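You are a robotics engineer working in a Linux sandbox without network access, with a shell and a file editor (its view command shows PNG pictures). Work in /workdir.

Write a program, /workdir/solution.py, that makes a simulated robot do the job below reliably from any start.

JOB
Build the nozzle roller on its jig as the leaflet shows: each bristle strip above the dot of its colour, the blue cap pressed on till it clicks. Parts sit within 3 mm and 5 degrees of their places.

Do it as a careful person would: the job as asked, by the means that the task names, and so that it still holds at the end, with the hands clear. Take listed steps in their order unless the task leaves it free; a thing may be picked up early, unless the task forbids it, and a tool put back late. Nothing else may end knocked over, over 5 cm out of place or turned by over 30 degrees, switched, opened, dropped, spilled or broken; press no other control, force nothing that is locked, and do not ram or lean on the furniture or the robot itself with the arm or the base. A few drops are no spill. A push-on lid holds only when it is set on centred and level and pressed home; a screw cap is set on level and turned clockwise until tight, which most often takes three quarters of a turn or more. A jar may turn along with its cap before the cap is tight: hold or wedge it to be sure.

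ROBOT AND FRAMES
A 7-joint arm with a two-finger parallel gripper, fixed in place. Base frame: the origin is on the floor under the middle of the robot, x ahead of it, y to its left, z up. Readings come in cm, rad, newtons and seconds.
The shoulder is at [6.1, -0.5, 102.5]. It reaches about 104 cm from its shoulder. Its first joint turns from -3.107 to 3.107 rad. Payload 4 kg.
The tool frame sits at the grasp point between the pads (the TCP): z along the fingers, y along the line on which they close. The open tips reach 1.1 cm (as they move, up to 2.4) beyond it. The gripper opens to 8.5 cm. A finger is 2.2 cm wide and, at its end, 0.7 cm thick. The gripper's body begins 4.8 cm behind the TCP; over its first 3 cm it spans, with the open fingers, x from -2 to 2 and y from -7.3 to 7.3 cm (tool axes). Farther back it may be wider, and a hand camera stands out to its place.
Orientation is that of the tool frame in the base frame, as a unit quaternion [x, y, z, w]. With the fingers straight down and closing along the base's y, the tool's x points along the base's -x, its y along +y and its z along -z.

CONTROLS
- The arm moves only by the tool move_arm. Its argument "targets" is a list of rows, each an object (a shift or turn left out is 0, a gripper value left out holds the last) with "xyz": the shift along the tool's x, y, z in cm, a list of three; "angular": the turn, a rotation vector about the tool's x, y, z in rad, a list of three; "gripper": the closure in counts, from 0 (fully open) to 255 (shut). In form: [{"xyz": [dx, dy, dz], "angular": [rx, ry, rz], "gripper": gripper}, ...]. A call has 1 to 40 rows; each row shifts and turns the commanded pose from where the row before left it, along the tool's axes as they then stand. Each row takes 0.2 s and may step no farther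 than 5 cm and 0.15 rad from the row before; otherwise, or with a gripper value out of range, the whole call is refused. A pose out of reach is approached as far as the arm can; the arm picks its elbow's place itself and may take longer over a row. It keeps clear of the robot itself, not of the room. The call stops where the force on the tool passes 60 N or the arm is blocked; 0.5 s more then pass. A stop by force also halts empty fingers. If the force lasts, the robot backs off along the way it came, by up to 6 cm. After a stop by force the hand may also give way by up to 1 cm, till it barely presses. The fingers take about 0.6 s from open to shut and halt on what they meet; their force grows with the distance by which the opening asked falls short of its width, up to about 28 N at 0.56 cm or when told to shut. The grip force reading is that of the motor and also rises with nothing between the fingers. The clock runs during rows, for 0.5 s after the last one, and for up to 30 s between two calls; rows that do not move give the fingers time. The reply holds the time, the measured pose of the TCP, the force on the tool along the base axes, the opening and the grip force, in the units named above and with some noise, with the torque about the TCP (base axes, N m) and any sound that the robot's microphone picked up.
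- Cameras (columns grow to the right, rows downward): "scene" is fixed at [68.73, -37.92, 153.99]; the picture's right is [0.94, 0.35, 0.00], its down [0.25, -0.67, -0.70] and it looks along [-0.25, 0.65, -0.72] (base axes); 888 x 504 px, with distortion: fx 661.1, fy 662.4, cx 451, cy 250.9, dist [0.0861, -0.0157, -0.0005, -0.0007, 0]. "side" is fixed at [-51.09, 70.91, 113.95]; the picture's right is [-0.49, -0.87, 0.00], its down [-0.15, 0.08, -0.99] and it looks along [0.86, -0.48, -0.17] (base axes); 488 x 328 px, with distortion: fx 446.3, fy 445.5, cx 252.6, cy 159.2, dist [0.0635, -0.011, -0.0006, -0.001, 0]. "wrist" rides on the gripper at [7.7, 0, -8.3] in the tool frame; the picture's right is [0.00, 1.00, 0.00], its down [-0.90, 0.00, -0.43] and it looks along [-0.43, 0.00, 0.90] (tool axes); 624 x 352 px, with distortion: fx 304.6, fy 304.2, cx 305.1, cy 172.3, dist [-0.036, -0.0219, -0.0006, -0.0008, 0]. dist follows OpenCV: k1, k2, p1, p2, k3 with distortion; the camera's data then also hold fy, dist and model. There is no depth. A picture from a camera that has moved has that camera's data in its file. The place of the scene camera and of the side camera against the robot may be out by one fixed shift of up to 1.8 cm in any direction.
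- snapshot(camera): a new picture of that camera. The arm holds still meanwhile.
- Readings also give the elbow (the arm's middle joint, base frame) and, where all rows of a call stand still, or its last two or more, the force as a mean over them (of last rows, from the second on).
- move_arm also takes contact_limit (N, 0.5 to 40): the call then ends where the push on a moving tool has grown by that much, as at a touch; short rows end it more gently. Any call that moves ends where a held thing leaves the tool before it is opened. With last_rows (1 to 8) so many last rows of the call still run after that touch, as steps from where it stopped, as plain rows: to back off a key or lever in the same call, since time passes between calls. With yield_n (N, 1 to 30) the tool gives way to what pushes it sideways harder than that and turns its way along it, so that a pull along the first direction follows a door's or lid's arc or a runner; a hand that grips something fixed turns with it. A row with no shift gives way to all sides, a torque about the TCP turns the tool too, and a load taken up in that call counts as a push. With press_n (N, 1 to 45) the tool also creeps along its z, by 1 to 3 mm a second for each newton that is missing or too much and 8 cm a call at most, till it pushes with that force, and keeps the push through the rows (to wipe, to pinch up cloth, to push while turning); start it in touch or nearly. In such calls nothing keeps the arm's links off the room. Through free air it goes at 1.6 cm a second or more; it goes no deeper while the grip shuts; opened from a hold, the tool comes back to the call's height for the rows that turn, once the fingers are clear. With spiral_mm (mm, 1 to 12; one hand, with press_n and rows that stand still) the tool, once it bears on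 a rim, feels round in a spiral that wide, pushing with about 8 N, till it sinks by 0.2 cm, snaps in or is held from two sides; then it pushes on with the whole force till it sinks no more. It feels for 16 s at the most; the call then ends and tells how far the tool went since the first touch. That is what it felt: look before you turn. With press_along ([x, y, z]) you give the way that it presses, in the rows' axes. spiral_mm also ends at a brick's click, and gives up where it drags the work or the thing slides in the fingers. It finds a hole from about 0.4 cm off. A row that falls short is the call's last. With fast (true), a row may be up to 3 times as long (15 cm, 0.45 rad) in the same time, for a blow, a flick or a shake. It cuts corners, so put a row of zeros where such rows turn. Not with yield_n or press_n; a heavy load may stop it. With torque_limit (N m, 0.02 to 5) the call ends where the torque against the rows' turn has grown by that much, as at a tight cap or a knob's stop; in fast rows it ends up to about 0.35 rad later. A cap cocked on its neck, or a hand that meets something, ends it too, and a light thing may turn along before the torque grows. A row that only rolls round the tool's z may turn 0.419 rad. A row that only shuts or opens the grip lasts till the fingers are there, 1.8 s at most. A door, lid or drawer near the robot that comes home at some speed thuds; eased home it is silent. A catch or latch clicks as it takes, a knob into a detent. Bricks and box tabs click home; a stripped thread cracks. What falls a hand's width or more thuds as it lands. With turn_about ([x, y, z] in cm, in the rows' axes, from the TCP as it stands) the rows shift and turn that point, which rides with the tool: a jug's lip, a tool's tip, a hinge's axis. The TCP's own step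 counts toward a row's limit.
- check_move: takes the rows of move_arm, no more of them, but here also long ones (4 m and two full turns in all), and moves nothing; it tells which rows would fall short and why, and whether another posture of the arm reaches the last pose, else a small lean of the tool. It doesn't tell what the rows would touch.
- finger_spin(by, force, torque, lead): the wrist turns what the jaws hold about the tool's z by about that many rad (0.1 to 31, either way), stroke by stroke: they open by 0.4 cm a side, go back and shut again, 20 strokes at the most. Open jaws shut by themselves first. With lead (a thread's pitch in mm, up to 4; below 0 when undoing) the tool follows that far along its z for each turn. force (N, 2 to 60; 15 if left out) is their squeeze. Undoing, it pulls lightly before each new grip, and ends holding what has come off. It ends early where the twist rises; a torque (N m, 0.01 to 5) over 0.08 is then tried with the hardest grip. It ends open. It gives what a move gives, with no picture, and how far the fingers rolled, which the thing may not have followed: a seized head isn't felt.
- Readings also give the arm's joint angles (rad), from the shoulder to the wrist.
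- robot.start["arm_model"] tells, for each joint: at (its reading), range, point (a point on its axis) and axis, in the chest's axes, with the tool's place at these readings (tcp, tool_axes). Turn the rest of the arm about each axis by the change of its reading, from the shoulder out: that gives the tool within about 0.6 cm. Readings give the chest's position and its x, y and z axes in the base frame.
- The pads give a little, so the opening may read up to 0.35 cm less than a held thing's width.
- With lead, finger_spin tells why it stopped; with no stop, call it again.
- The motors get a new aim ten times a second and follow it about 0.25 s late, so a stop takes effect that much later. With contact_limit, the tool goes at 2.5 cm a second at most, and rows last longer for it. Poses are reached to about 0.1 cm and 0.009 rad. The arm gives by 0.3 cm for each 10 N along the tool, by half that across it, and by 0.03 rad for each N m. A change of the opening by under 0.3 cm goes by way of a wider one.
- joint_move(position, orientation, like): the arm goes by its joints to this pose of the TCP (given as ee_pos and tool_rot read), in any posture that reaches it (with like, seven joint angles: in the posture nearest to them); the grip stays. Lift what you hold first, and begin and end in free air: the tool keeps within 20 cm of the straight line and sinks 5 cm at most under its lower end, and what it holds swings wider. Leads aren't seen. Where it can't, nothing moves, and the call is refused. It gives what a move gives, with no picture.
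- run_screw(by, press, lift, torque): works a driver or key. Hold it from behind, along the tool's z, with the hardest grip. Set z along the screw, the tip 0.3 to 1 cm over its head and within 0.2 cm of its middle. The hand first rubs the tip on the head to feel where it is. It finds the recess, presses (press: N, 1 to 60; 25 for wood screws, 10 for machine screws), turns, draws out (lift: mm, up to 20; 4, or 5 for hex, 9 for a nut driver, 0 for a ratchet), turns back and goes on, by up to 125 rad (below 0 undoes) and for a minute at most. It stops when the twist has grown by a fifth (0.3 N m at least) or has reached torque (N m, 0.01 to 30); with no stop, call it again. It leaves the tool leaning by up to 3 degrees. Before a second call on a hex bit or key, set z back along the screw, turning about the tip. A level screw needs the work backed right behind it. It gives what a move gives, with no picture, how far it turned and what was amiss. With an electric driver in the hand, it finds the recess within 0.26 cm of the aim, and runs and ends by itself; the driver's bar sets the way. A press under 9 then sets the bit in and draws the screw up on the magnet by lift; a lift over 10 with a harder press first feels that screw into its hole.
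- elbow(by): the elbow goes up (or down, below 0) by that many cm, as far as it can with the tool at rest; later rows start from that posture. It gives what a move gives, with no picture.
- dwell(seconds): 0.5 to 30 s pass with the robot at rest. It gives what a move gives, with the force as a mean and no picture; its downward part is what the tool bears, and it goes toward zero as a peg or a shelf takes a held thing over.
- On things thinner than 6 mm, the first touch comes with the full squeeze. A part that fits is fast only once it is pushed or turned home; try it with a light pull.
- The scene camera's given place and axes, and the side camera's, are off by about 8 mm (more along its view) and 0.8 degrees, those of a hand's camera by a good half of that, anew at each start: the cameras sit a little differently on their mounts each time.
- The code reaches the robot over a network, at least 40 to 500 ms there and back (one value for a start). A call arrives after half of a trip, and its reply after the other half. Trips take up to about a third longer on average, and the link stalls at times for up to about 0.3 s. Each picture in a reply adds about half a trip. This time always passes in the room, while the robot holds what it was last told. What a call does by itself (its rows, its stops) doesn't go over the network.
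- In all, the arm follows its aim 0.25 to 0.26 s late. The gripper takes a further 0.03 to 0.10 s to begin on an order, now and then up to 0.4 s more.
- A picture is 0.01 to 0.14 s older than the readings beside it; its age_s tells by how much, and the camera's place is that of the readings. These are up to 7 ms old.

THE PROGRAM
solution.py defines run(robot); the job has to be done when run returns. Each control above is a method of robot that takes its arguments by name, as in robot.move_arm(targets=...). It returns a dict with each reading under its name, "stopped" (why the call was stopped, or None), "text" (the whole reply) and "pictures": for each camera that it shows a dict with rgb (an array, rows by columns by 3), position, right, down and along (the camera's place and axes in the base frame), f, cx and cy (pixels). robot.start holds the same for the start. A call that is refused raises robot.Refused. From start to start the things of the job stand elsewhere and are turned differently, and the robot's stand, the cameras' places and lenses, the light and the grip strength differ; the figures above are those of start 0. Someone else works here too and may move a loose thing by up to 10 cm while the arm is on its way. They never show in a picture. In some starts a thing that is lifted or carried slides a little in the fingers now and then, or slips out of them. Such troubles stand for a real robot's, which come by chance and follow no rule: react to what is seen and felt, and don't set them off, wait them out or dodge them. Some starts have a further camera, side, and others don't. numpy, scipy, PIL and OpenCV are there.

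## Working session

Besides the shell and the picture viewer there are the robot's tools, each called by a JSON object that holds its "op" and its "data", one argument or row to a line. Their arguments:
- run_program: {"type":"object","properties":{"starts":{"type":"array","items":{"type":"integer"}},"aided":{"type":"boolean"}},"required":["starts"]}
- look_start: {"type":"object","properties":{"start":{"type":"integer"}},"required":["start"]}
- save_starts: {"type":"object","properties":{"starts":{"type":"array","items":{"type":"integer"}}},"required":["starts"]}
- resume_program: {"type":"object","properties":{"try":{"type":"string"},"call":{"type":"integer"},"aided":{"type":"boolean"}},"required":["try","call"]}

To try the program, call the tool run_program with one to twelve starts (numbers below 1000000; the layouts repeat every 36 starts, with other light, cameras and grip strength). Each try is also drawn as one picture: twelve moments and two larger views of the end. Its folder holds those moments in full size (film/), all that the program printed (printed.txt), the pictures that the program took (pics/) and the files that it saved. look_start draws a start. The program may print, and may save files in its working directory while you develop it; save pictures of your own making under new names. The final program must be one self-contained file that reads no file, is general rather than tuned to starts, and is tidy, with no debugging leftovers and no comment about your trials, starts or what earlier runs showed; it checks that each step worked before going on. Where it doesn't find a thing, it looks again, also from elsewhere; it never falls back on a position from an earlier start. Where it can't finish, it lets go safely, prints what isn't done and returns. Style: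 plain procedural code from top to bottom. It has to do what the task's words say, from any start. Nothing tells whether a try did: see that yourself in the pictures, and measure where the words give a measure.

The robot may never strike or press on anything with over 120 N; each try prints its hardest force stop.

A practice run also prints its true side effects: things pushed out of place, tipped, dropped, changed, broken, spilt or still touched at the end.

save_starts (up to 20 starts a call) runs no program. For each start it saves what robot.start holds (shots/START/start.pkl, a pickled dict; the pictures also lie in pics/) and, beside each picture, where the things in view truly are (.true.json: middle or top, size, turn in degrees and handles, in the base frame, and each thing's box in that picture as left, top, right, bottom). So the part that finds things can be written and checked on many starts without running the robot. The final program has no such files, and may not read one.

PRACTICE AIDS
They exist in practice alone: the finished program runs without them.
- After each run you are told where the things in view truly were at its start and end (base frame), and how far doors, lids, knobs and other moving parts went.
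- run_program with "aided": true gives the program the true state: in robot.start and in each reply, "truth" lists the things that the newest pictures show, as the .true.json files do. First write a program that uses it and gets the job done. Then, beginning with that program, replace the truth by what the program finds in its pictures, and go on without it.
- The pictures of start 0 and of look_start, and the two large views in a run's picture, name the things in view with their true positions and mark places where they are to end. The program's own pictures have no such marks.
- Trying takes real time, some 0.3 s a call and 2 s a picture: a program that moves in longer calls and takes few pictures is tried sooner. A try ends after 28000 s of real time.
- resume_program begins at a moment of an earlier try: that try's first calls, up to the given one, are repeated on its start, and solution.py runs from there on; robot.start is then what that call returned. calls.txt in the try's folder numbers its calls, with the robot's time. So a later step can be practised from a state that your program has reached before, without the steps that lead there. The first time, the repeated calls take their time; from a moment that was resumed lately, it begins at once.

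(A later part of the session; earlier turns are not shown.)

```bash
cd /workdir && cat src/35_fit* src/40_room* src/50_move*
```

```text
def overlays(cam, points, pose, changes):
    """The pixels of the points for each of these changes to their pose."""
    return project(cam, placed(np.einsum("cij,nj->cni", turn(changes[:, 3:]), points) + changes[:, None, :3], pose))


def fit_outline(cam, outline, start, spread):
    """Pulls the outline from the start pose onto the picture's edges; spread tells how free each way is.

    Returns the pose and the share of the outline that lies on edges.
    """
    points, tangents = outline
    change = np.zeros(6)
    for reach in (3.5, 2.0, 1.5):
        pose = moved(start, change)
        edges, normals, contrast = nearest_edges(cam, placed(points, pose), tangents @ pose[1].T, reach)
        good = contrast > 9

        def misfit(change):
            across = np.sum((project(cam, placed(points, moved(start, change))) - edges) * normals, 1)[good]
            return np.concatenate([0.5 * np.sign(across) * np.sqrt(np.log1p((across / 0.5) ** 2)), 0.6 * change / spread])

        fit = least_squares(misfit, change, x_scale=spread)
        change = fit.x
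    return moved(start, change), np.sum(np.abs(fit.fun[:-6]) < 0.55) / len(points)


# ---------------------------------------------------------------- room for the hand

def on_bench(points):
    """From the jig's frame (origin on the bench under the core, y toward the rack) to the base frame."""
    return np.asarray(points, float) @ job["axes"].T + job["origin"]


def in_jig(points):
    return (points - job["origin"]) @ job["axes"]


def block(middle, top, half=(0.0, 0.0), radius=0.0, slope=0.0, skew=0.0):
    """An obstacle in the jig's frame: a rectangle with a rounded margin, sheared along x with height and with y."""
    return {"middle": np.array([middle[0], middle[1], 0.0]), "half": np.array(half, float), "radius": radius,
            "top": top, "shear": np.array([[1, 0, 0], [skew, 1, 0], [slope, 0, 1]])}


def block_corners(thing):
    corners = lattice((-1, 1), (-1, 1), (0, 1)) * [*thing["half"], thing["top"]]
    return on_bench((corners[:, None] + circle(thing["radius"], 0, 12)[0]).reshape(-1, 3) @ thing["shear"] + thing["middle"])


def fingertip(opening):
    """How far the fingertips reach beyond the TCP."""
    return 2.42 - 5.715 * (1 - np.sqrt(1 - ((opening / 2 - 0.52) / 5.715) ** 2))


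def box_points(low, high, spacing=1.0):
    counts = np.maximum(np.ceil((np.array(high) - low) / spacing).astype(int) + 1, 2)
    points = lattice(*[np.linspace(a, b, n) for a, b, n in zip(low, high, counts)])
    return points[np.any(np.isclose(points, low) | np.isclose(points, high), 1)]


def finger_pieces(opening):
    """Point sets, in the tool frame, of the convex pieces of both fingers."""
    tip, inner = fingertip(opening), opening / 2
    pieces = [box_points([-1.1, inner, tip - 0.7], [1.1, inner + 0.75, tip]),
              box_points([-1.1, inner, tip - 3.8], [1.1, inner + 1.4, tip - 0.7]),
              box_points([-1.6, inner, tip - 5.5], [1.6, inner + 3.0, tip - 3.8]),
              box_points([-2.0, inner, tip - 7.0], [2.0, min(inner + 4.6, 7.4), tip - 5.5], 1.5)]
    return pieces + [piece * [1, -1, 1] for piece in pieces]


def hand_points(opening):
    span = 6.3 + 0.13 * opening
    body = [box_points([-2.0, -span, -9.5], [2.0, span, fingertip(opening) - 7.0], 1.6),
            box_points([-5.6, -2.0, -12.0], [-3.2, 2.0, -8.2], 1.5),
            box_points([3.6, -1.7, -12.5], [9.8, 1.7, -8.2], 1.5),
            box_points([3.0, -4.7, -16.6], [7.9, 4.7, -13.7], 1.7)]
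    wrist = [circle(3.9 if back < 21 else 5.0, -back, 20)[0] for back in np.arange(10, 35, 1.5)]
    return np.vstack(finger_pieces(opening) + body + wrist)


def gap(pose, body, without=(), bench=True):
    """Least distance between the body's points (tool frame) at this pose and the known obstacles."""
    points = in_jig(placed(body, pose))
    least = points[:, 2].min() if bench else np.inf
    for name, thing in job["blocks"].items():
        if name not in without:
            flat = np.abs((points - thing["middle"]) @ np.linalg.inv(thing["shear"]))[:, :2] - thing["half"]
            beside = np.hypot(*np.maximum(flat, 0).T) + np.minimum(flat.max(1), 0) - thing["radius"]
            above = points[:, 2] - thing["top"]
            apart = np.hypot(np.maximum(beside, 0), np.maximum(above, 0)) + np.minimum(np.maximum(beside, above), 0)
            least = min(least, apart.min())
    return least


def measure_arm(start):
    model = start["arm_model"]
    joints = np.array(model["point"], float)
    job["shoulder"] = np.append(joints[0, :2], joints[1, 2]) + start["chest position"]
    job["links"] = [np.linalg.norm(a - b) for a, b in
                    ((joints[1], joints[3]), (joints[3], joints[5]), (joints[5], model["tcp"]))]
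    job["wrist bend"] = model["range"][5][1]


def arm_shape(pose):
    """The wrist's distance from the shoulder and the forearm's direction in the tool frame, with the elbow up."""
    upper, fore, hand = job["links"]
    stretch = pose[0] - hand * pose[1][:, 2] - job["shoulder"]
    length = np.linalg.norm(stretch)
    dip = np.arccos(np.clip((length ** 2 + fore ** 2 - upper ** 2) / (2 * length * fore), -1, 1))
    slope = np.arcsin(stretch[2] / length) - dip
    return length, (np.cos(slope) * toward(bearing_of(stretch)) + np.sin(slope) * UP) @ pose[1]


def spare_reach(pose):
    """How far the pose lies inside the arm's comfortable reach."""
    length, forearm = arm_shape(pose)
    bend = np.arccos(np.clip(forearm[2], -1, 1))
    return min(sum(job["links"][:2]) - 1.2 - length, length - 28, 30 * (job["wrist bend"] - 0.06 - bend))


def azimuth(position):
    return bearing_of(position - job["shoulder"])


def wrist_roll(pose):
    """The last joint's angle at this pose with the elbow straight up, if the tool does not lean sideways."""
    return wrap(bearing_of(pose[1][:, 1]) + np.pi / 2 - azimuth(pose[0]))


def strain(pose):
    """How awkward a pose is for the arm: near the end of its reach or of the wrist's roll, or with the wrist straight."""
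    forearm, roll = arm_shape(pose)[1], wrist_roll(pose)
    twist = wrap(bearing_of(forearm) - roll)
    excess = [1 - spare_reach(pose), 4 * (max(abs(roll), abs(roll + twist)) - 2.6), 5 * (0.45 - np.hypot(*forearm[:2])),
              2 * (abs(twist) - 1.2)]
    return np.maximum(excess, 0).sum()


# ---------------------------------------------------------------- moving

def send(rows, **options):
    """Runs the rows and tells whether they ran to their end."""
    for first in range(0, len(rows), 40):
        job["reply"] = job["robot"].move_arm(targets=rows[first:first + 40], **options)
        job["heard"] += " " + str(job["reply"].get("heard", ""))
        if job["reply"]["stopped"]:
            return False
    return True


def tool_pose():
    return np.array(job["reply"]["ee_pos"], float), Rotation.from_quat(job["reply"]["tool_rot"]).as_matrix()


def opening():
    return float(np.clip(job["reply"]["grip_width"], 0, 8.5))


def set_opening(width):
    job["taken"] = None
    send([{"gripper": int(np.clip(round(255 - 30 * width), 0, 255))}, {}])


def poses_between(start, goal, step, swing=0.0):
    """Poses after start up to goal; swing is the part of the turn that goes about the vertical."""
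    rest = turn_of(start[1].T @ turn(-swing * UP) @ goal[1])
    count = np.ceil(max(np.linalg.norm(goal[0] - start[0]) / step, (abs(swing) + np.linalg.norm(rest)) / 0.13, 1))
    return [(start[0] + share * (goal[0] - start[0]), turn(share * swing * UP) @ start[1] @ turn(share * rest))
            for share in np.arange(1, count + 1) / count]


def rows_along(poses):
    rows = []
    for before, after in zip([tool_pose()] + poses, poses):
        for a, b in itertools.pairwise([before] + poses_between(before, after, 4.5)):
            rows.append({"xyz": (a[1].T @ (b[0] - a[0])).tolist(), "angular": turn_of(a[1].T @ b[1]).tolist()})
    return rows


def shift(by, step=3.0, rest=0, **options):
    """Moves straight by this vector of the base frame without turning."""
    count = int(np.ceil(max(np.linalg.norm(by) / step, 1)))
    return send([{"xyz": (tool_pose()[1].T @ by / count).tolist()}] * count + [{}] * rest, **options)


def within_reach(pose):
    position = pose[0]
    for _ in range(40):
        if spare_reach((position, pose[1])) > -0.4 or arm_shape((position, pose[1]))[0] < 32:
            break
        position = position - 0.5 * toward(azimuth(position))
    return position, pose[1]


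def route(goal, body):
    """The lowest clear way to the goal: up, across and down, never turning the last joint through its stop."""
    start = tool_pose()
    roll = job["reply"]["joint angles"][6]
    roll += wrap(wrist_roll(start) - roll)
    swing = wrist_roll(goal) - roll + wrap(azimuth(goal[0]) - azimuth(start[0]))
    margins = min(gap(start, body) - 0.2, 1.8), 1.8, min(gap(goal, body) - 0.2, 1.8)
    best = -np.inf, None
    for height in (0, 8, 14, 19, 23, 26, 29, 32, 35, 39, 44):
        level = job["origin"][2] + height
        above = [(pose[0] + max(level - pose[0][2], 0) * UP, pose[1]) for pose in (start, goal)]
        legs = [poses_between(start, above[0], 2.0) if level > start[0][2] else [],
                poses_between(above[0], above[1], 2.5, swing),
                poses_between(above[1], goal, 2.0) if level > goal[0][2] else []]
        legs = [[within_reach(pose) for pose in leg] for leg in legs]
        near = np.linalg.norm(goal[0] - start[0]) < 8 and abs(swing) < 0.3
        wanted = [min(margins)] * 3 if near else margins
        spare = min(gap(pose, body) - margin for leg, margin in zip(legs, wanted) for pose in leg)
        if spare > best[0]:
            best = spare, sum(legs, [])
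        if spare >= 0:
            break
    need(best[0] > -1.4, "there is no clear way for the hand")
    return best[1]


def travel(goal, carried=np.zeros((0, 3))):
    """Goes to the pose by a clear way and comes to rest; tells whether it got there."""
    body = np.vstack([hand_points(opening()), carried])
    for _ in range(4):
        ran = send(rows_along(route(goal, body)) + [{}] * 3)
        if len(carried) and opening() < 0.2:
            return False
        position, axes = tool_pose()
        if ran and np.linalg.norm(position - goal[0]) < 0.4 and np.linalg.norm(turn_of(axes.T @ goal[1])) < 0.02:
            return True
    return False


def where(point):
    """The place of this point of the tool frame."""
    return placed(point, tool_pose())


def lower(point, height, step, limit):
    """Lowers this point of the tool frame to the height; tells whether it got there without a touch."""
    drop = where(point)[2] - height
    return drop <= 0 or shift(-drop * UP, step, contact_limit=limit)


def home_in(point, target, steps, limit):
    """Steps this point down onto the target, averaging out the arm's jitter; tells whether nothing was touched."""
    for done in range(steps):
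        shares = np.array([1 / (done + 1), 1 / (done + 1), 1 / (steps - done)])
        if not shift((target - where(point)) * shares, 0.3, rest=1, contact_limit=limit):
            return False
    return True


def slide_down(point, height, step):
    """Slides a guided part down to this height, easing whatever pushes it sideways."""
    for limit in (6, 9, 12):
        lower(point, height - 0.4, step, limit)
        note("slid", where(point)[2] - height, job["reply"]["ft_force"], opening())
        if where(point)[2] < height + 0.3 or opening() < 0.2:
            return
        shift(0.03 * np.array(job["reply"]["ft_force"]) * [1, 1, 0] + 0.1 * UP, rest=1)


def rise_to(height):
    """Goes straight up until the TCP is this high over the bench."""
    for _ in range(3):
        short = job["origin"][2] + height - where(ORIGIN)[2]
        if short > 0.3:
            shift(short * UP, 1.5, rest=2)


def put_back():
    """Sets a part that is still in the fingers down where it was taken."""
    if job["taken"] and opening() > 0.2:
        pose, carried = job["taken"]
        if travel(raised(pose, RACK_TOP + 1.5), carried):
            lower(ORIGIN, pose[0][2], 0.3, 5)
        set_opening(opening() + 1.4)


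def withdraw(width):
    """Opens the fingers and draws them back along their length."""
    set_opening(width)
    shift(3 * (UP - tool_pose()[1][:, 2]), 1.0)


def heading_now():
    return bearing_of(tool_pose()[1][:, 1]) - np.pi / 2


def hover(place, heading, width):
    """Brings the fingertips, this far apart, close over the place; tells whether they got there without a touch."""
    tip = fingertip(width) * UP
    rise_to(in_jig(place)[2] + tip[2] + 2)
    set_opening(width)
    leaning = [turn(-lean * toward(azimuth(place) + np.pi / 2)) @ hand_down(heading) for lean in np.arange(0, 0.5, 0.05)]
    pose = max(((place + 2 * UP - axes @ tip, axes) for axes in leaning), key=lambda pose: min(spare_reach(pose), -0.3))
    need(travel(pose), "the hand did not get to the jig")
    return lower(tip, place[2] + 0.6, 0.3, 5) and home_in(tip, place + 0.4 * UP, 1, 4)


def feel_top(place, heading, width=0.0):
    """Lowers the fingertips onto the place; returns how far above it they touch (-1 for no touch)."""
    tip = fingertip(width) * UP
    if hover(place, heading, width) and lower(tip, place[2] - 0.6, 0.1, 3):
        return -1.0
    note("felt", where(tip) - place, job["reply"]["ft_force"])
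    return where(tip)[2] - place[2]


def raw_picture():
    cam = camera_of(job["robot"].snapshot(camera="wrist")["pictures"]["wrist"])
    if "balance" not in job:
        job["balance"] = colour_balance(cam["rgb"])
    position, axes = tool_pose()
    fingers = sum(outline_mask(cam, piece @ axes.T + position) for piece in finger_pieces(opening()))
    return dict(cam, rgb=cam["rgb"] * job["balance"], pose=(position, axes),
                free=cv2.dilate(fingers, np.ones((15, 15), np.uint8)) == 0)


def picture():
    return remounted(raw_picture(), job["mount"])


def view_pose(target, distance, axes):
    """The pose with these tool axes at which the camera looks at the target from this far."""
    along = np.array([-np.sin(CAMERA_TIP), 0, np.cos(CAMERA_TIP)])
    return target - axes @ (CAMERA_PLACE + distance * along), axes


def go_look(target, distance, heading, pitch):
    """Takes the camera to the possible view of the target that is nearest to the one asked for."""
    body = hand_points(opening())
    changes = lattice(np.radians(np.arange(-180, 180, 15)), np.radians(np.arange(-30, 21, 5)), (0, 4, 8, 14))
    tries = 0
    for aside, steeper, farther in sorted(changes, key=lambda c: abs(c[0]) + 2.5 * abs(c[1]) + 0.06 * c[2]):
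        pose = view_pose(target, distance + farther, hand_down(heading + aside, np.pi / 2 - CAMERA_TIP - pitch - steeper))
        if spare_reach(pose) > 0.5 and abs(wrist_roll(pose)) < 2.8 and gap(pose, body) > 2.5:
            tries += 1
            if travel(pose) or tries == 3:
                return
    need(False, "there is no view that the arm can take")
```

```bash
cd /workdir && cat src/60_survey* src/70_strips*
```

```text
# ---------------------------------------------------------------- finding the jig and its surroundings

def core_guesses(cam):
    """(score, place) of the purple patches that look like the core standing on its dark plate."""
    labels, patches = blobs(cv2.blur(colour_map(cam, "purple"), (3, 3)), 25)
    light = cam["rgb"].mean(2)
    guesses = []
    for _, middle, _ in sorted(patches, key=lambda patch: -patch[2])[:12]:
        place = point_at_height(cam, middle, BENCH_HEIGHT + (CORE_FOOT + CORE_TOP) / 2) * [1, 1, 0] + BENCH_HEIGHT * UP
        if np.linalg.norm(place - job["shoulder"]) < 105:
            body = outline_mask(cam, place + np.vstack([circle(CORE_RADIUS, z, 12)[0] for z in (CORE_FOOT, CORE_TOP)]))
            purple = np.isin(labels, np.setdiff1d(labels[body > 0], [0]))
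            match = np.sum(purple & (body > 0)) / max(np.sum(purple | (body > 0)), 1)
            plate = sample(light, project(cam, place + circle(4.2, PLATE_TOP, 24)[0]))
            guesses.append((match * np.mean(plate < 0.55 * np.percentile(light, 75)), place))
    return [guess for guess in guesses if guess[0] > 0.2]


def take_ready_pose(direction):
    """Brings the hand high over the floor in this direction, with the elbow up and the joints mid-range."""
    side = np.sign(job["reply"]["joint angles"][6]) or 1.0
    pose = job["shoulder"] + 34 * toward(direction) + 11 * UP, hand_down(direction + np.pi + 2.2 * side, 0.15)
    try:
        job["reply"] = job["robot"].joint_move(
            position=pose[0].tolist(), orientation=Rotation.from_matrix(pose[1]).as_quat().tolist(),
            like=[float(direction), 0.1, 0.0, 1.5, 0.0, 1.4, float(2.2 * side)])
        send([{}] * 2)
    except job["robot"].Refused:
        travel(pose)


def dot_patches(cam, colour, height):
    """(pixel, place) of the patches of this colour that have a dot's size and a dark surround."""
    light = cam["rgb"].mean(2)
    found = []
    for _, middle, area in blobs(colour_map(cam, colour), 20)[1]:
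        place = point_at_height(cam, middle, height)
        whole = cv2.contourArea(project(cam, place + circle(DOT_RADIUS, 0, 24)[0]).astype(np.float32))
        surround = np.median(sample(light, project(cam, place + circle(1.25, 0, 16)[0])))
        if 0.5 * whole < area < 2.1 * whole and surround < 0.6 * np.percentile(light, 75):
            found.append((middle, place))
    return found


def jig_from_dots(cam, near):
    """Middle of the jig's plate and the direction of its yellow dots, or None."""
    dots = {colour: [place for _, place in dot_patches(cam, colour, BENCH_HEIGHT + PLATE_TOP)
                     if np.linalg.norm(place - near) < 16] for colour in ("yellow", "green")}
    for colour, other, quarter in (("yellow", "green", 0), ("green", "yellow", np.pi / 2)):
        for a, b in itertools.combinations(dots[colour], 2):
            middle, across = (a + b) / 2, np.cross(UP, b - a) / 2
            third = any(np.linalg.norm(place - middle - side * across) < 0.8 for place in dots[other] for side in (-1, 1))
            if third and abs(np.linalg.norm(b - a) - 2 * DOT_CIRCLE) < 0.9:
                return middle - PLATE_TOP * UP, bearing_of(b - a) + quarter
    return None


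def spot_jig(cams):
    """Looks from above at each likely core in these pictures until the jig's dots show."""
    guesses = sorted((guess for cam in cams for guess in core_guesses(cam)), key=lambda guess: -guess[0])
    for _, place in guesses[:4]:
        job.update(origin=place, axes=np.eye(3), blocks={"all": block((0, 0), LEAFLET_TOP - 1, radius=60)})
        take_ready_pose(azimuth(place))
        for aside in (0.6, -0.6):
            go_look(place, 47, azimuth(place) - aside * np.sign(job["reply"]["joint angles"][6]), np.radians(72))
            cam = raw_picture()
            found = jig_from_dots(cam, place)
            if found:
                job.update(origin=found[0], axes=turn((found[1] - np.pi / 2) * UP))
                return cam
    return None


def find_jig():
    job.update(origin=BENCH_HEIGHT * UP, axes=np.eye(3), blocks={})
    fixed = [name for name in job["robot"].start["pictures"] if name != "wrist"]

    def balanced(shot):
        cam = camera_of(shot)
        return dict(cam, rgb=cam["rgb"] * colour_balance(cam["rgb"]))

    cam = spot_jig([balanced(shot) for shot in job["robot"].start["pictures"].values()])
    for direction in (0.0, 0.9, -0.9, 1.8, -1.8):
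        if cam is None:
            take_ready_pose(direction)
            cam = spot_jig([balanced(job["robot"].snapshot(camera=name)["pictures"][name]) for name in fixed + ["wrist"]])
    need(cam is not None, "the jig was not found")
    return cam


def jig_outline():
    """Edge points and tangents of the dots and of the core's top, in the jig's frame."""
    dot = circle(DOT_RADIUS, PLATE_TOP, 16)
    arc = np.radians(np.linspace(16, 74, 8))
    quarter = [(dot[0] + [DOT_CIRCLE, 0, 0], dot[1]),
               (CORE_RADIUS * toward(arc) + CORE_TOP * UP, toward(arc + np.pi / 2)),
               segment((SLOT_FLOOR, -0.3, CORE_TOP), (SLOT_FLOOR, 0.3, CORE_TOP), 4)]
    for side in (-1, 1):
        quarter.append(segment((1.06, side * SLOT_HALF, CORE_TOP), (1.16, side * SLOT_HALF, CORE_TOP), 2))
        quarter.append(segment((1.45, side * NECK_HALF, CORE_TOP), (1.6, side * NECK_HALF, CORE_TOP), 2))
    points, tangents = joined(quarter)
    return joined([(points @ turn(k * np.pi / 2 * UP).T, tangents @ turn(k * np.pi / 2 * UP).T) for k in range(4)])


def fit_jig(cams, height, doubt):
    """Fits the jig's pose and the camera's mount to the pictures and to a bench height; tells whether they agree."""
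    values = np.concatenate([job["mount"], job["origin"], [bearing_of(job["axes"][:, 0])]])

    def in_base(points, values):
        return points @ turn(values[9] * UP).T + values[6:9]

    def mount_misfit(values):
        return 0.2 * np.append(values[:6] / [0.4, 0.4, 0.4, 0.008, 0.008, 0.008], np.full(20, (values[8] - height) / doubt))

    matches = []
    for cam in cams:
        for k, colour in enumerate(("green", "yellow") * 2):
            dot = DOT_CIRCLE * toward(k * np.pi / 2) + PLATE_TOP * UP
            matches += [(cam, dot, pixel) for pixel, place in dot_patches(cam, colour, values[8] + PLATE_TOP)
                        if np.linalg.norm(place - in_base(dot, values)) < 2.8]
    if len(matches) < 8:
        return False
    values = least_squares(lambda v: np.concatenate(
        [project(remounted(cam, v), in_base(dot, v)) - pixel for cam, dot, pixel in matches] + [2 * mount_misfit(v)]),
        values, loss="soft_l1", f_scale=0.5).x

    points, tangents = jig_outline()
    low, rim = points[:, 2] < CORE_FOOT, np.isclose(np.hypot(*points[:, :2].T), CORE_RADIUS)
    core = np.vstack([circle(CORE_RADIUS + 0.3, z, 20)[0] for z in (PLATE_TOP, CORE_TOP)])
    shaft = np.vstack([circle(SHAFT_RADIUS + 0.15, z, 12)[0] for z in (CORE_TOP, SHAFT_TOP)])
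    for reach in (3.5, 2.0, 1.5):
        seen = []
        for raw in cams:
            cam, world = remounted(raw, values), in_base(points, values)
            edges, normals, contrast = nearest_edges(cam, world, tangents @ turn(values[9] * UP).T, reach)
            pixels = project(cam, world)
            hidden = np.where(low, sample(outline_mask(cam, in_base(core, values)), pixels),
                              sample(outline_mask(cam, in_base(shaft, values)), pixels))
            facing = np.sum((world - values[6:9])[:, :2] * (cam["position"] - world)[:, :2], 1) > 0
            good = (contrast > 15) & (hidden < 0.1) & ~(rim & facing) & (sample(cam["free"], pixels) > 0.9)
            seen.append((raw, points[good], edges[good], normals[good]))
        fit = least_squares(lambda v: np.concatenate(
            [np.sum((project(remounted(raw, v), in_base(model, v)) - edges) * normals, 1)
             for raw, model, edges, normals in seen] + [mount_misfit(v)]), values, loss="cauchy", f_scale=0.3)
        values = fit.x
    note("jig", len(fit.fun), np.median(np.abs(fit.fun)), values)
    if len(fit.fun) < 250 or np.median(np.abs(fit.fun)) > 0.45:
        return False
    job.update(mount=values[:6], origin=values[6:9], axes=turn(values[9] * UP))
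    return True


def calibrate(first):
    """Walks the camera round the core and returns its pictures once jig and mount are fitted."""
    job["blocks"] = {"core": block((0, 0), SHAFT_TOP, radius=2.5), "near": block((0, 0), RACK_STRIP_TOP + 2, radius=40)}
    top = job["origin"] + CORE_TOP * UP
    direction = azimuth(top)
    cams = [first]
    rolls = -np.sign(job["reply"]["joint angles"][6]) * np.array([-2.5, -1.7, -0.8, 0.0, 0.8, 1.7, 2.5])
    for distance in (19, 22):
        for roll in rolls:
            lean = 0.3 if abs(roll) > 2 else 0.18
            pose = view_pose(top, distance, turn(-lean * toward(direction + np.pi / 2)) @ hand_down(direction + np.pi + roll))
            if spare_reach(pose) > 0 and travel(pose):
                cams.append(raw_picture())
        if fit_jig(cams, BENCH_HEIGHT, 10):
            higher = feel_top(job["origin"] + SHAFT_TOP * UP, heading_now())
            rise_to(SHAFT_TOP + 8)
            if higher > -1 and fit_jig(cams, job["origin"][2] + higher, 0.03):
                return [remounted(cam, job["mount"]) for cam in cams]
        rolls = rolls[::-1]
    need(False, "the jig could not be measured")


def overview(camera_at):
    """A picture of the bench from high over this place in the jig's frame."""
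    place = on_bench([*camera_at, 0])
    side = np.sign(job["reply"]["joint angles"][6])
    set_opening(8.5)
    go_look(place + 8 * toward(azimuth(place)), 44, azimuth(place) - 0.5 * side, np.radians(78))
    return picture()


def colour_votes(cams, colour, points, hiding):
    """For each point: in how many pictures it has this colour, and in how many these obstacles leave it in view."""
    total, views = 0, 0
    for cam in cams:
        pixels = project(cam, points)
        visible = sample(unhidden(cam, hiding), pixels) > 0.9
        total, views = total + visible * sample(colour_map(cam, colour), pixels), views + visible
    return total, views


def standing_strips(cams, colour):
    """Places (jig frame) of the upright strips of this colour away from the core, the clearest first."""
    steps = np.arange(-30, 30, 0.25)
    cells = lattice(steps, steps, [0])
    heights = np.linspace(RACK_TOP + 1.5, RACK_STRIP_TOP - 0.5, 5)
    total, views = np.sum(colour_votes(cams, colour, on_bench(cells + heights[:, None, None] * UP), ["core"]), 1)
    score = ndimage.gaussian_filter((total / np.maximum(views, 10)).reshape(len(steps), -1), 0.7).ravel()
    score[np.linalg.norm(cells, axis=1) < 7] = 0
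    found = []
    while score.max() > 0.55:
        close = np.linalg.norm(cells - cells[np.argmax(score)], axis=1) < 2.6
        weights = close * np.maximum(score - 0.8 * score.max(), 0)
        found.append(weights @ cells / weights.sum())
        note("strip", colour, score.max(), found[-1])
        score[close] = 0
    return found


def leaflet_blur(cams, mark, skew):
    """How much the pictures disagree about the print on a leaflet that passes through the mark at this skew."""
    sheet = lattice([0], np.arange(-9, 30, 0.25), np.arange(-3.5, 8, 0.25)) @ block(mark, 0, slope=LEAFLET_SLOPE, skew=skew)["shear"]
    prints, weights = [], []
    for cam in cams:
        pixels, light = project(cam, on_bench(mark + sheet)), np.log(cam["rgb"].mean(2) + 5)
        prints.append(sample(light - cv2.GaussianBlur(light, (0, 0), 6), pixels))
        weights.append(sample(unhidden(cam, ["core", "shaft"]), pixels))
    prints = np.clip(prints, -0.3, 0.3) * weights
    return -np.sum(prints.sum(0) ** 2 - np.sum(prints ** 2, 0))


def find_leaflet(cams):
    """Finds the leaflet by its top view: a blue middle in a red ring on a dark square."""
    slant = unit(np.array([LEAFLET_SLOPE, 0, 1]))
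    plane = np.array([slant, [0, 1, 0], [0, 0, 0]]) @ job["axes"].T
    corners = lattice((-2.3, -1.8, 1.8, 2.3), (-2.3, -1.8, 1.8, 2.3), [0]) @ plane
    margin = lattice((-2, 0, 2), (-5, 5), [0]) @ plane
    found = []
    for cam in cams:
        light, red = cam["rgb"].mean(2), cam["rgb"][..., 0] - cam["rgb"][..., 1]
        for _, middle, area in blobs(colour_map(cam, "blue"), 12)[1]:
            place = point_at_height(cam, middle, job["origin"][2] + LEAFLET_MARK[2])
            whole = cv2.contourArea(project(cam, place + circle(0.85, 0, 24)[0] @ plane).astype(np.float32))
            dark, white = (np.median(sample(light, project(cam, place + points))) for points in (corners, margin))
            ring = np.median(sample(red, project(cam, place + circle(1.05, 0, 16)[0] @ plane)))
            if 0.4 * whole < area < 1.6 * whole and 0 < dark < 0.45 * white and ring > 5:
                found.append(in_jig(place))
    if found:
        mark = np.median(found, 0)
        skew = min(np.arange(-0.15, 0.151, 0.01), key=lambda skew: leaflet_blur(cams, mark, skew))
        x, y = mark[0] - skew * LEAFLET_MARK[1], mark[1] - LEAFLET_MARK[1]
        x -= LEAFLET_MARK[0]
        note("leaflet at", x, y, np.degrees(-skew))
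        job["blocks"]["leaflet"] = block((x + 6, y), LEAFLET_TOP, (6, LEAFLET_HALF), 0, LEAFLET_SLOPE, skew)
        job["blocks"]["wall"] = block((x + LEAFLET_FOOT + 31, y), 150, (30, 100))
    return bool(found)


def find_tray(cams):
    steps = np.arange(-45, 45, 0.5)
    cells = lattice(steps, steps, [TRAY_TOP])
    red = np.max([sample(colour_map(cam, "red"), project(cam, on_bench(cells))) for cam in cams], 0)
    labels, patches = blobs(red.reshape(len(steps), -1), 400)
    for label, _, _ in patches:
        inside = cells[ndimage.binary_opening(labels == label, np.ones((11, 11))).ravel(), :2]
        if len(inside):
            low, high = inside.min(0), inside.max(0)
            for index, side in enumerate(np.vstack([np.eye(2), -np.eye(2)])):
                job["blocks"][f"tray wall {index}"] = block((low + high + side * (high - low)) / 2, TRAY_TOP,
                                                            (1 - abs(side)) * (high - low) / 2, 0.45)
            note("tray", low, high)


def over_bench(cams, cells):
    """Which of these cells (jig frame) lie inside the bench's front edge and its near end."""
    across, along = np.arange(-40, 11, 0.5), np.arange(-40, 30, 0.5)
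    plan = lattice(across, along, [0])
    beside = np.abs(np.abs(plan).max(1) - PLATE_HALF - 3) < 2
    shades = np.log1p([sample(cam["rgb"] * cam["free"][..., None], project(cam, on_bench(plan))) for cam in cams])
    known = shades[beside & (shades.min(2) > 0)]
    if len(known) < 50:
        return np.ones(cells.shape[:-1], bool)
    off = shades - np.median(known, 0)
    plain = np.any((np.abs(off.mean(2) - 0.15) < 0.45) & (np.ptp(off, axis=2) < 0.09), 0)
    labels = ndimage.label(ndimage.binary_opening(plain.reshape(len(across), -1), np.ones((3, 3))))[0].ravel()
    corner = plan[beside | np.isin(labels, np.setdiff1d(labels[beside], [0])), :2].min(0)
    note("bench", corner)
    return np.all(cells[..., :2] > corner + 0.5, -1)


def survey(cams):
    """Finds the strips, the rack, the leaflet, the tray and the round parts."""
    job["blocks"].update(core=block((0, 0), CORE_TOP, radius=CORE_RADIUS), plate=block((0, 0), PLATE_TOP, [PLATE_HALF] * 2),
                         shaft=block((0, 0), SHAFT_TOP, radius=SHAFT_RADIUS + 0.6))
    job["dots"] = {"green": bearing_of(job["axes"][:, 0]), "yellow": bearing_of(job["axes"][:, 1])}
    for camera_at in (None, (-14, 12), (-14, -12), (0, 0), (-20, 0)):
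        if camera_at is not None:
            cams.append(overview(camera_at))
        strips = {colour: standing_strips(cams, colour)[:2] for colour in ("yellow", "green")}
        places = strips["yellow"] + strips["green"]
        if len(places) == 4:
            quarters = turn(np.round(bearing_of(np.mean(places, 0)) / (np.pi / 2) - 1) * np.pi / 2 * UP)
            job["axes"] = job["axes"] @ quarters
            strips = {colour: [place @ quarters for place in found] for colour, found in strips.items()}
            if find_leaflet(cams):
                break
    places = strips["yellow"] + strips["green"]
    need(len(places) == 4, "the four bristle strips were not found")
    need("leaflet" in job["blocks"], "the leaflet was not found")
    job["strips"] = [(colour, place) for colour in ("yellow", "green") for place in sorted(strips[colour], key=lambda p: p[0])]
    job["blocks"]["rack"] = block(np.mean(places, 0), RACK_TOP, np.ptp(places, axis=0)[:2] / 2 + 2.7)
    for index, (_, place) in enumerate(job["strips"]):
        job["blocks"][f"strip {index}"] = block(place, RACK_STRIP_TOP, (FOOT_HALF, STRIP_DEPTH / 2 - 0.2), 0.3)
    job["blocks"]["beyond"] = block((0, NEXT_STATION + 30), 9, (60, 30))
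    job["blocks"]["tools"] = block((34, NEXT_STATION + 30), LEAFLET_TOP, (30, 30))
    del job["blocks"]["near"]
    find_tray([overview((-8, 15))])


# ---------------------------------------------------------------- the bristle strips
# A strip's frame lies in the middle of the lower edge of its foot's back, x toward the bristles, z up.

def strip_body():
    return box_points([0, -FOOT_HALF, 0], [STRIP_DEPTH, FOOT_HALF, STRIP_LENGTH])


def strip_outline(lowest):
    """The edges that show from above and behind, down to this height on the strip."""
    top = STRIP_LENGTH
    pieces = [segment((0, -0.2, top), (0, 0.2, top), 6)]
    if lowest == 0:
        pieces.append(segment((0, -0.2, 0), (0, 0.2, 0), 6))
    for side in (-1, 1):
        pieces += [segment((FOOT_THICK, side * 0.29, top), (FOOT_THICK, side * 0.33, top), 3),
                   segment((0, side * FOOT_HALF, lowest + 0.9), (0, side * FOOT_HALF, top - 0.2), 14),
                   segment((0.05, side * FOOT_HALF, top), (0.12, side * FOOT_HALF, top), 2),
                   segment((0.4, side * WEB_HALF, top), (0.95, side * WEB_HALF, top), 4)]
    return joined(pieces)


def strip_grip(lean):
    """The tool's pose in the strip's frame: near the top, the pads on the bristles alone, so that they pass the core."""
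    return np.array([STRIP_DEPTH + max(-2.4 * np.sin(lean), 0), 0, STRIP_LENGTH - 0.6]), hand_down(0.0, lean)


def match_strip(cam, colour, lowest, expected, changes, spread):
    """Finds the strip by its colour among the changes to the expected pose, then by its edges; None if it is not there."""
    top = STRIP_LENGTH
    on, off = [], []
    for side in (-1, 1):
        on += [segment((0, side * 0.25, lowest + 0.5), (0, side * 0.25, top - 0.5), 8),
               segment((-0.3, side * 0.32, top), (0.2, side * 0.32, top), 8)]
        off += [segment((0, side * 0.6, lowest + 0.5), (0, side * 0.6, top - 0.5), 8),
                segment((0.26, side * 0.36, top), (0.76, side * 0.36, top), 8)]
    if lowest == 0:
        on.append(segment((0, 0, 0.1), (0, 0, 3), 12))
        off.append(segment((0, 0, -3), (0, 0, -0.1), 12))
    strength = colour_map(cam, colour, 0.12) * np.tanh(np.ptp(cam["rgb"], axis=2) / 40)
    pinch = chained(expected, (STRIP_PINCH, np.eye(3)))
    on, off = (sample(strength, overlays(cam, joined(pieces)[0] - STRIP_PINCH, pinch, changes)).mean(1) for pieces in (on, off))
    best = np.argmax(on - off - 0.04 * np.abs(changes[:, 2]))
    points, tangents = strip_outline(lowest)
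    tinted = dict(cam, rgb=cam["rgb"] - 0.65 * cam["rgb"].mean(2, keepdims=True))
    found, share = fit_outline(tinted, (points - STRIP_PINCH, tangents), moved(pinch, changes[best]), np.array(spread))
    note("strip fit", lowest, on[best], off[best], share, chained(inverse(pinch), found)[0], turn_of(expected[1].T @ found[1]))
    return chained(found, (-STRIP_PINCH, np.eye(3))) if share > 0.4 and on[best] > 2 * off[best] + 0.15 else None


def strip_in_rack(colour, expected):
    changes = lattice(np.arange(-1.2, 1.21, 0.06), np.arange(-0.9, 0.91, 0.06), [0], [0], [0], [0])
    found = match_strip(picture(), colour, RACK_TOP, expected, changes, [0.2, 0.2, 0.02, 0.01, 0.003, 0.01])
    return found and (placed(STRIP_PINCH, found) - expected[1] @ STRIP_PINCH, expected[1])


def strip_in_hand(colour, held):
    """The strip's pose in the tool frame as the camera sees it, or None."""
    cam = picture()
    changes = lattice(np.arange(-0.18, 0.19, 0.06), np.arange(-0.12, 0.13, 0.06), np.arange(-2.4, 1.21, 0.6),
                      [0], np.arange(-0.36, 0.361, 0.008), [0])
    found = match_strip(cam, colour, 0, chained(cam["pose"], held), changes, [0.06, 0.15, 0.12, 0.015, 0.03, 0.004])
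    return found and chained(inverse(cam["pose"]), found)


def take_strip(index, slot):
    """Draws the strip out of the rack; returns its pose in the tool frame, or None."""
    colour, place = job["strips"][index]
    strip = on_bench(place + [0, 1.0, RACK_STRIP_TOP - STRIP_LENGTH]), job["axes"] @ turn(-np.pi / 2 * UP)
    stops = strip, raised(strip, 6), raised(slot, 1), raised(slot, -STRIP_LENGTH)
    grip = strip_grip(max(np.radians(np.arange(-12, 16, 3)), key=lambda lean: -2 * abs(lean) + min(
        1.0, *[spare_reach(chained(stop, strip_grip(lean))) for stop in stops])))
    note("take", index, colour, turn_of(grip[1] @ hand_down(0.0).T), [round(spare_reach(chained(stop, grip)), 1) for stop in stops])
    set_opening(2.4)
    need(travel(raised(chained(strip, grip), 3.6)), "the hand did not get to the rack")
    strip = strip_in_rack(colour, strip)
    if strip is None:
        return None
    goal = chained(strip, grip)[0]
    shift(goal + 3.4 * UP - where(ORIGIN))
    if home_in(ORIGIN, goal, 2, 4):
        send([{"gripper": 255}, {}, {}])
    note("gripped", opening(), job["reply"]["ft_force"], where(ORIGIN) - goal)
    if not 0.25 < opening() < 0.65:
        set_opening(2.4)
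        shift(4 * UP, 1.0)
        return None
    held = chained(inverse(tool_pose()), strip)[0] * [1, 0, 1], inverse(grip)[1]
    job["blocks"].pop(f"strip {index}", None)
    job["taken"] = tool_pose(), placed(strip_body(), held)
    shift((RACK_TOP + 1.5) * UP, 1.0)
    return held


def start_strip(colour, held, slot, locate):
    """Brings the strip's lower end into the slot; returns its pose in the tool frame, or None if it is gone."""
    aims = (0, 0), (0, 0), (0.08, 0), (-0.08, 0), (0, 0.08), (0, -0.08), (0.16, 0), (-0.16, 0), (0.25, 0), (-0.25, 0)
    for attempt, aim in enumerate(aims):
        aside = 0 if locate is strip_in_hand else 1.3 * (-1) ** attempt
        beside = moved(slot, np.array([1.3 + 0.5 * (attempt % 3), aside, 1.0, 0, 0, 0]))
        for _ in range(3):
            travel(chained(beside, inverse(held)), placed(strip_body(), held))
            held = locate(colour, held) if opening() > 0.2 else None
            if held is None:
                return None
            if np.linalg.norm(turn_of(chained(tool_pose(), held)[1].T @ slot[1])) < 0.013:
                break
        target = slot[0] + aim @ toward(heading_now() + np.array([0, np.pi / 2]))
        shift(target + UP - where(held[0]), 0.7, rest=1)
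        if home_in(held[0], target + 0.2 * UP, 3, 3):
            lower(held[0], target[2] - 1.3, 0.15, 3)
        if 0.3 < target[2] - where(held[0])[2] < 1.0:
            lower(held[0], target[2] - 1.3, 0.15, 4)
        depth = target[2] - where(held[0])[2]
        note("depth", depth, slot[1].T @ (where(held[0]) - target), slot[1].T @ job["reply"]["ft_force"])
        if depth > 1.0:
            return held
        held = held[0] + tool_pose()[1].T @ (depth * UP), held[1]
        shift((1.0 + max(depth, 0)) * UP, 0.5)
    note("! put back")
    put_back()
    return None


def seat_strip(colour, held, slot, locate):
    """Lets the held strip down its slot as far as the hand has room; tells whether it is then felt to be seated."""
    held = start_strip(colour, held, slot, locate)
    left = 0.0
    if held:
        hand, seated = hand_points(opening() + 1.2), chained(raised(slot, CORE_FOOT - CORE_TOP), inverse(held))
        while locate is not strip_in_hand and left < 9 and gap(raised(seated, left), hand) < 0.8:
            left += 0.25
        slide_down(held[0], job["origin"][2] + CORE_FOOT + left, 0.4)
    set_opening(opening() + 1.6)
    top, heading = placed(np.array([STRIP_DEPTH - 0.1, 0, CORE_FOOT + STRIP_LENGTH - CORE_TOP]), slot), bearing_of(slot[1][:, 0])
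    if left and hover(top + (left + 0.5) * UP, heading, 0.0):
        lower(fingertip(0) * UP, top[2] + 0.5, 0.5, 10)
    proud = feel_top(top, heading)
    need(proud < 0.25, f"a {colour} strip is stuck above its seat")
    return proud > -0.25
```

```bash
cd /workdir && cat src/80_discs* 
```

```text
# ---------------------------------------------------------------- the round parts
# A round part's frame lies in the middle of its underside, z up.

def ring_score(cam, name, cells):
    """For each cell of the bench plan: how well this part shows there (0 to 1), and whether the cell is in view."""
    radius, height = DISCS[name]["radius"], DISCS[name]["height"]
    top, foot = (project(cam, on_bench(cells + level * UP)) for level in (height, 0))

    def ring(plan, radius):
        return np.array([np.roll(plan, tuple(offset), (0, 1))
                         for offset in np.round(circle(radius / PLAN_STEP, 0, 16)[0][:, :2]).astype(int)])

    light = np.log(cam["rgb"].mean(2) + 5)
    grey = np.clip((45 - np.ptp(cam["rgb"], axis=2)) / 15, 0, 1)
    cross = cv2.getStructuringElement(cv2.MORPH_CROSS, (3, 3))
    likeness = {"guard": colour_map(cam, "red"), "cap": colour_map(cam, "blue"), "pulley": light / 0.14,
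                "bearing": (0.6 * cv2.dilate(light, cross) - 1.6 * cv2.erode(light, cross)) / 0.6}[name]
    upper, lower = sample(likeness, top), sample(likeness, foot)
    inner = ring(upper, 0.7 * radius)
    contrast = np.clip(inner - np.minimum(ring(upper, radius + 0.45), ring(lower, radius + 0.45)), 0, 1)
    if name in ("pulley", "bearing"):
        contrast *= ring(sample(grey, top), 0.7 * radius) * ring(sample(grey, foot), radius + 0.45)
    clear = unhidden(cam, [other for other in job["blocks"] if other not in (*DISCS, "wall", "beyond", "tools")])
    visible = ring(sample(clear, top), 0.7 * radius) * ring(sample(clear, foot), radius + 0.45) > 0.5
    score = np.sort(np.where(visible, contrast, 1), 0)[1:6].mean(0)
    if name == "pulley":
        score *= np.clip((inner.mean(0) - upper) / 1.8, 0, 1)
    return score, visible.mean(0) > 0.6


def disc_places(cams, name):
    """(score, place in the jig's frame) of the spots where this part may lie, the likeliest first."""
    steps = np.arange(-34, 34, PLAN_STEP)
    cells = lattice(steps, steps, [0]).reshape(len(steps), -1, 3)
    scores, views = np.array([ring_score(cam, name, cells) for cam in cams]).swapaxes(0, 1)
    score = cv2.GaussianBlur(np.sum(scores * views, 0) / np.maximum(views.sum(0), min(len(cams), 1.7)), (0, 0), 0.8)
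    if len(cams) > 1:
        score *= 0.4 + 0.6 * over_bench(cams, cells)
    found = []
    while score.max() > 0.2 and len(found) < 4:
        close = np.linalg.norm(cells - cells.reshape(-1, 3)[np.argmax(score)], axis=2) < 2
        weights = close * np.maximum(score - 0.85 * score.max(), 0)
        found.append((score.max(), np.tensordot(weights, cells, 2) / weights.sum()))
        score[close] = 0
    return found


def note_disc(name, place):
    job["blocks"][name] = block(place, DISCS[name]["height"], radius=DISCS[name]["radius"] + 0.1)


def find_discs(names, misses):
    """Looks over the bench until all these parts show clearly; spots where a close look failed count for less."""
    cams = []
    for camera_at in ((-8, -14), (-8, 14), (5, -8), (4, 16), (-20, 0), (8, -22), (-16, -24), (-16, 24)):
        cams.append(overview(camera_at))
        if len(cams) > 1:
            best = {name: max([(score * 0.7 ** sum(np.linalg.norm(spot - miss) < 1.5 for miss in misses), spot)
                               for score, spot in disc_places(cams, name)], key=lambda found: found[0], default=(0, None))
                    for name in names}
            if min(score for score, _ in best.values()) > 0.9 - 0.07 * len(cams):
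                break
    note("discs", len(cams), {name: (round(float(s), 2), p is not None and p.round(1).tolist()) for name, (s, p) in best.items()})
    for name, (score, spot) in best.items():
        job["blocks"].pop(name, None)
        if score > 0.25:
            note_disc(name, spot)
    return cams


def disc_body(name):
    return np.vstack([circle(DISCS[name]["radius"], level, 12)[0] for level in (0, DISCS[name]["height"])])


def disc_outline(name, facing):
    """The edges of a round part that show to a camera in this direction (in the part's frame)."""
    radius, height = DISCS[name]["radius"], DISCS[name]["height"]
    if name == "bearing":
        inner, outer = circle(SEAL_INNER, SEAL_TOP, 24), circle(SEAL_OUTER, SEAL_TOP, 24)
        return joined([(inner[0], -inner[1]), outer])
    arc = facing + np.radians(np.linspace(-80, 80, 21))
    pieces = [(radius * toward(arc), toward(arc + np.pi / 2)),
              (height * UP - radius * toward(arc), toward(arc - np.pi / 2))]
    return joined(pieces if name == "cap" else pieces + [circle(BORE_RADIUS, height, 14)])


def match_disc(cam, name, expected, changes, spread):
    """Finds the part's outline among the changes to the expected pose; returns the pose and how well it shows."""
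    points, tangents = disc_outline(name, bearing_of(placed(cam["position"], inverse(expected))))
    smooth = cv2.GaussianBlur(cam["rgb"], (0, 0), 0.6)
    inner, outer = (sample(smooth, overlays(cam, points + side * np.cross(tangents, UP), expected, changes))
                    for side in (-0.08, 0.08))
    if name == "bearing":
        scores = np.tanh(np.log((outer.mean(2) + 5) / (inner.mean(2) + 5)) / 0.4).mean(1)
    else:
        scores = np.tanh(np.linalg.norm(inner - outer, axis=2) / 40).mean(1)
    found, share = fit_outline(cam, (points, tangents), moved(expected, changes[np.argmax(scores)]), np.array(spread))
    note("disc fit", name, scores.max(), share, chained(inverse(expected), found)[0], turn_of(expected[1].T @ found[1]))
    return found, min(share, scores.max())


def disc_grip(name, lean):
    """The tool's pose in the part's frame, the fingertips just above its underside."""
    axes = hand_down(0.0, lean)
    return (0.15 + 1.1 * abs(np.sin(lean))) * UP - fingertip(2 * DISCS[name]["radius"]) * axes[:, 2], axes


def plan_pick(name, place):
    """Heading, lean and opening that give the most room to take the part at this place, or None."""
    diameter = 2 * DISCS[name]["radius"]
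    best = np.inf, None
    for width in (diameter + 1.4, diameter + 0.7):
        body = hand_points(width)
        for heading, lean in lattice(np.radians(np.arange(-180, 180, 10)), np.radians(np.arange(-25, 26, 5))):
            pose = chained((place, turn(heading * UP)), disc_grip(name, lean))
            reach = min(spare_reach(pose), spare_reach(raised(pose, LOOK_HEIGHT)))
            cost = (5 * abs(lean) + max(abs(wrist_roll(pose)) - 2.5, 0) + 0.5 * max(1.5 - reach, 0) + 0.8 * (width < diameter + 1)
                    + 0.05 * abs(wrist_roll(pose) - job["reply"]["joint angles"][6]))
            if reach > -0.5 and cost < best[0]:
                room = min(gap(raised(pose, height), body, [name], bench=False) for height in (0, LOOK_HEIGHT / 2, LOOK_HEIGHT))
                cost += 3 * max(1.2 - room, 0) + 0.6 * (not in_sight(name, place, raised(pose, LOOK_HEIGHT)))
                if room > 0.15 and cost < best[0]:
                    best = cost, (heading, lean, width)
    note("plan", name, in_jig(place), best)
    return best[1]


def in_sight(name, place, pose):
    """Whether the camera, with the tool at this pose, sees the whole of the part at this place."""
    eye = placed(CAMERA_PLACE, pose)
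    rim = place + circle(DISCS[name]["radius"], 0.3, 8)[0]
    return gap((ORIGIN, np.eye(3)), np.linspace(eye, rim, 40).reshape(-1, 3), [name], bench=False) > 0


def close_look(name, spot, grasp, heading):
    """The pose of the part at or near this spot, seen from above its grasp; None if it does not show."""
    body = hand_points(opening())
    views = [raised((grasp[0] + ahead * toward(heading), grasp[1]), LOOK_HEIGHT + higher)
             for ahead, higher in ((0, 0), (2.5, 0), (5, 0), (5, 4))]
    clear = [view for view in views if in_sight(name, on_bench(spot), view) and gap(view, body) > 1 and spare_reach(view) > -0.4]
    if not travel((clear + views)[0]):
        return None
    cam = picture()
    spots = [spot] + [place for score, place in disc_places([cam], name) if score > 0.5 and np.linalg.norm(place - spot) < 12]
    changes = lattice(*[np.arange(-0.8, 0.81, 0.04)] * 2, [0], [0], [0], [0])
    part, quality = max((match_disc(cam, name, (on_bench(place), turn(heading * UP)), changes, [0.2, 0.2, 0.01, 0.001, 0.001, 0.001])
                         for place in spots), key=lambda found: found[1])
    return part if quality > 0.35 else None


def take_disc(name, spot):
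    """Takes the part that lies at or near this spot; returns its pose in the tool frame, or None."""
    diameter = 2 * DISCS[name]["radius"]
    for _ in range(3):
        plan = plan_pick(name, on_bench(spot))
        if plan is None:
            return None
        heading, lean, width = plan
        grip = disc_grip(name, lean)
        set_opening(width)
        part = close_look(name, spot, chained((on_bench(spot), turn(heading * UP)), grip), heading)
        if part is None:
            return None
        spot, before = in_jig(part[0]), spot
        note_disc(name, spot)
        if np.linalg.norm(spot - before) < 0.7:
            break
    goal = chained(part, grip)[0]
    shift(goal + LOOK_HEIGHT * UP - where(ORIGIN), 1.5)
    shift(goal + (DISCS[name]["height"] + 1.0) * UP - where(ORIGIN), 1.5, rest=1)
    if not home_in(ORIGIN, goal, 2, 4):
        shift(0.12 * UP, rest=1)
    if where(ORIGIN)[2] < goal[2] + 0.3:
        send([{"gripper": 255}, {}, {}])
    note("gripped", opening(), job["reply"]["ft_force"], where(ORIGIN) - goal)
    if not diameter - 0.4 < opening() < diameter + 0.2:
        set_opening(width)
        shift(LOOK_HEIGHT * UP, 1.5)
        return None
    held = chained(inverse(tool_pose()), part)[0] * [1, 0, 1], inverse(grip)[1]
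    job["taken"] = tool_pose(), placed(disc_body(name), held)
    shift(2 * UP, 1.0)
    return held


def shaft_pose(held):
    """The held part's pose on the top of the shaft, turned so that arm and hand have the most room."""
    body = hand_points(opening())

    def cost(part):
        poses = [chained(moved(part, np.array([out, 0, up, 0, 0, 0])), inverse(held)) for out, up in ((2.6, 1.5), (0, -3))]
        return (max(2 - min(map(spare_reach, poses)), 0) + max(abs(wrist_roll(poses[0])) - 2.4, 0)
                + max(3 - gap(poses[0], body), 0) + 0.05 * abs(wrist_roll(poses[0]) - job["reply"]["joint angles"][6]))

    return min(((job["origin"] + SHAFT_TOP * UP, turn(heading * UP)) for heading in np.radians(np.arange(0, 360, 15))), key=cost)


def thread_disc(name, held):
    """Brings the held part onto the shaft; returns its pose in the tool frame, or None if it is gone."""
    radius = DISCS[name]["radius"]
    top = shaft_pose(held)
    beside = moved(top, np.array([radius + 0.5, 0, 1.2, 0, 0, 0]))
    slides = lattice(np.arange(-0.8, 0.81, 0.03), np.arange(-0.12, 0.13, 0.04), [0], [0], [0], [0])
    enough = 0.8 if name == "cap" else 1.0
    for attempt in range(5):
        travel(chained(beside, inverse(held)), placed(disc_body(name), held))
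        if opening() < 2 * radius - 0.5:
            return None
        cam = picture()
        part, share = match_disc(cam, name, chained(cam["pose"], held), slides, [0.2, 0.1, 0.03, 0.003, 0.01, 0.001])
        if share > 0.3:
            held = chained(inverse(cam["pose"]), part)
        shift(top[0] + UP - where(held[0]), 1.0, rest=1)
        if home_in(held[0], top[0] + 0.15 * UP, 3, 3):
            lower(held[0], top[0][2] - enough - 0.2, 0.15, 5)
        depth = top[0][2] - where(held[0])[2]
        note("depth", depth, top[1].T @ (where(held[0]) - top[0]), top[1].T @ job["reply"]["ft_force"])
        if depth < enough and (depth > -0.15 or attempt > 0):
            send([{}] * 3, press_n=4 if name == "cap" else 8, spiral_mm=3, press_along=(tool_pose()[1].T @ -UP).tolist())
            note("spiral", top[1].T @ (where(held[0]) - top[0]))
            lower(held[0], top[0][2] - enough - 0.2, 0.15, 5)
        if top[0][2] - where(held[0])[2] > enough:
            return held
        held = held[0] + tool_pose()[1].T @ (min(depth, 0.1) * UP), held[1]
        shift((top[0][2] + 1.2 - where(held[0])[2]) * UP, 0.5)
    need(False, f"the {name} does not go onto the shaft")


def press_cap(top):
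    """Presses on the cap with the shut fingertips, harder each time, until it clicks; returns how proud it stands."""
    tip = fingertip(0) * UP
    need(hover(top, heading_now(), 0.0), "the cap is stuck above its seat")
    for force in (20, 30, 40):
        send([{}] * 8, press_n=force)
        proud = where(tip)[2] - top[2]
        clicked = "snap" in job["heard"] or "click" in job["heard"]
        note("press", force, proud, job["reply"]["ft_force"])
        if proud < -0.2 or (clicked and proud < 0.07):
            return proud
    need(clicked, "the cap did not click home")
    return proud


def seat_disc(name, held):
    """Lets the held part down the shaft; tells whether its top is then felt where it belongs."""
    radius, height, seat = (DISCS[name][key] for key in ("radius", "height", "seat"))
    job["heard"] = ""
    held = thread_disc(name, held)
    if held and name != "cap":
        slide_down(held[0], job["origin"][2] + seat, 0.15)
    set_opening(2 * radius + 1.6)
    rise_to(SHAFT_TOP + 4.5)
    top = job["origin"] + (seat + height) * UP
    proud = press_cap(top) if name == "cap" else feel_top(top, heading_now(), 2 * SHAFT_RADIUS + 0.5)
    rise_to(SHAFT_TOP + 4.5)
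    need(proud < 0.25, f"the {name} is stuck above its seat")
    if proud < -0.2:
        note("! disc lost", name)
        return False
    job["blocks"][f"fitted {name}"] = block((0, 0), seat + height, radius=radius)
    return True
```

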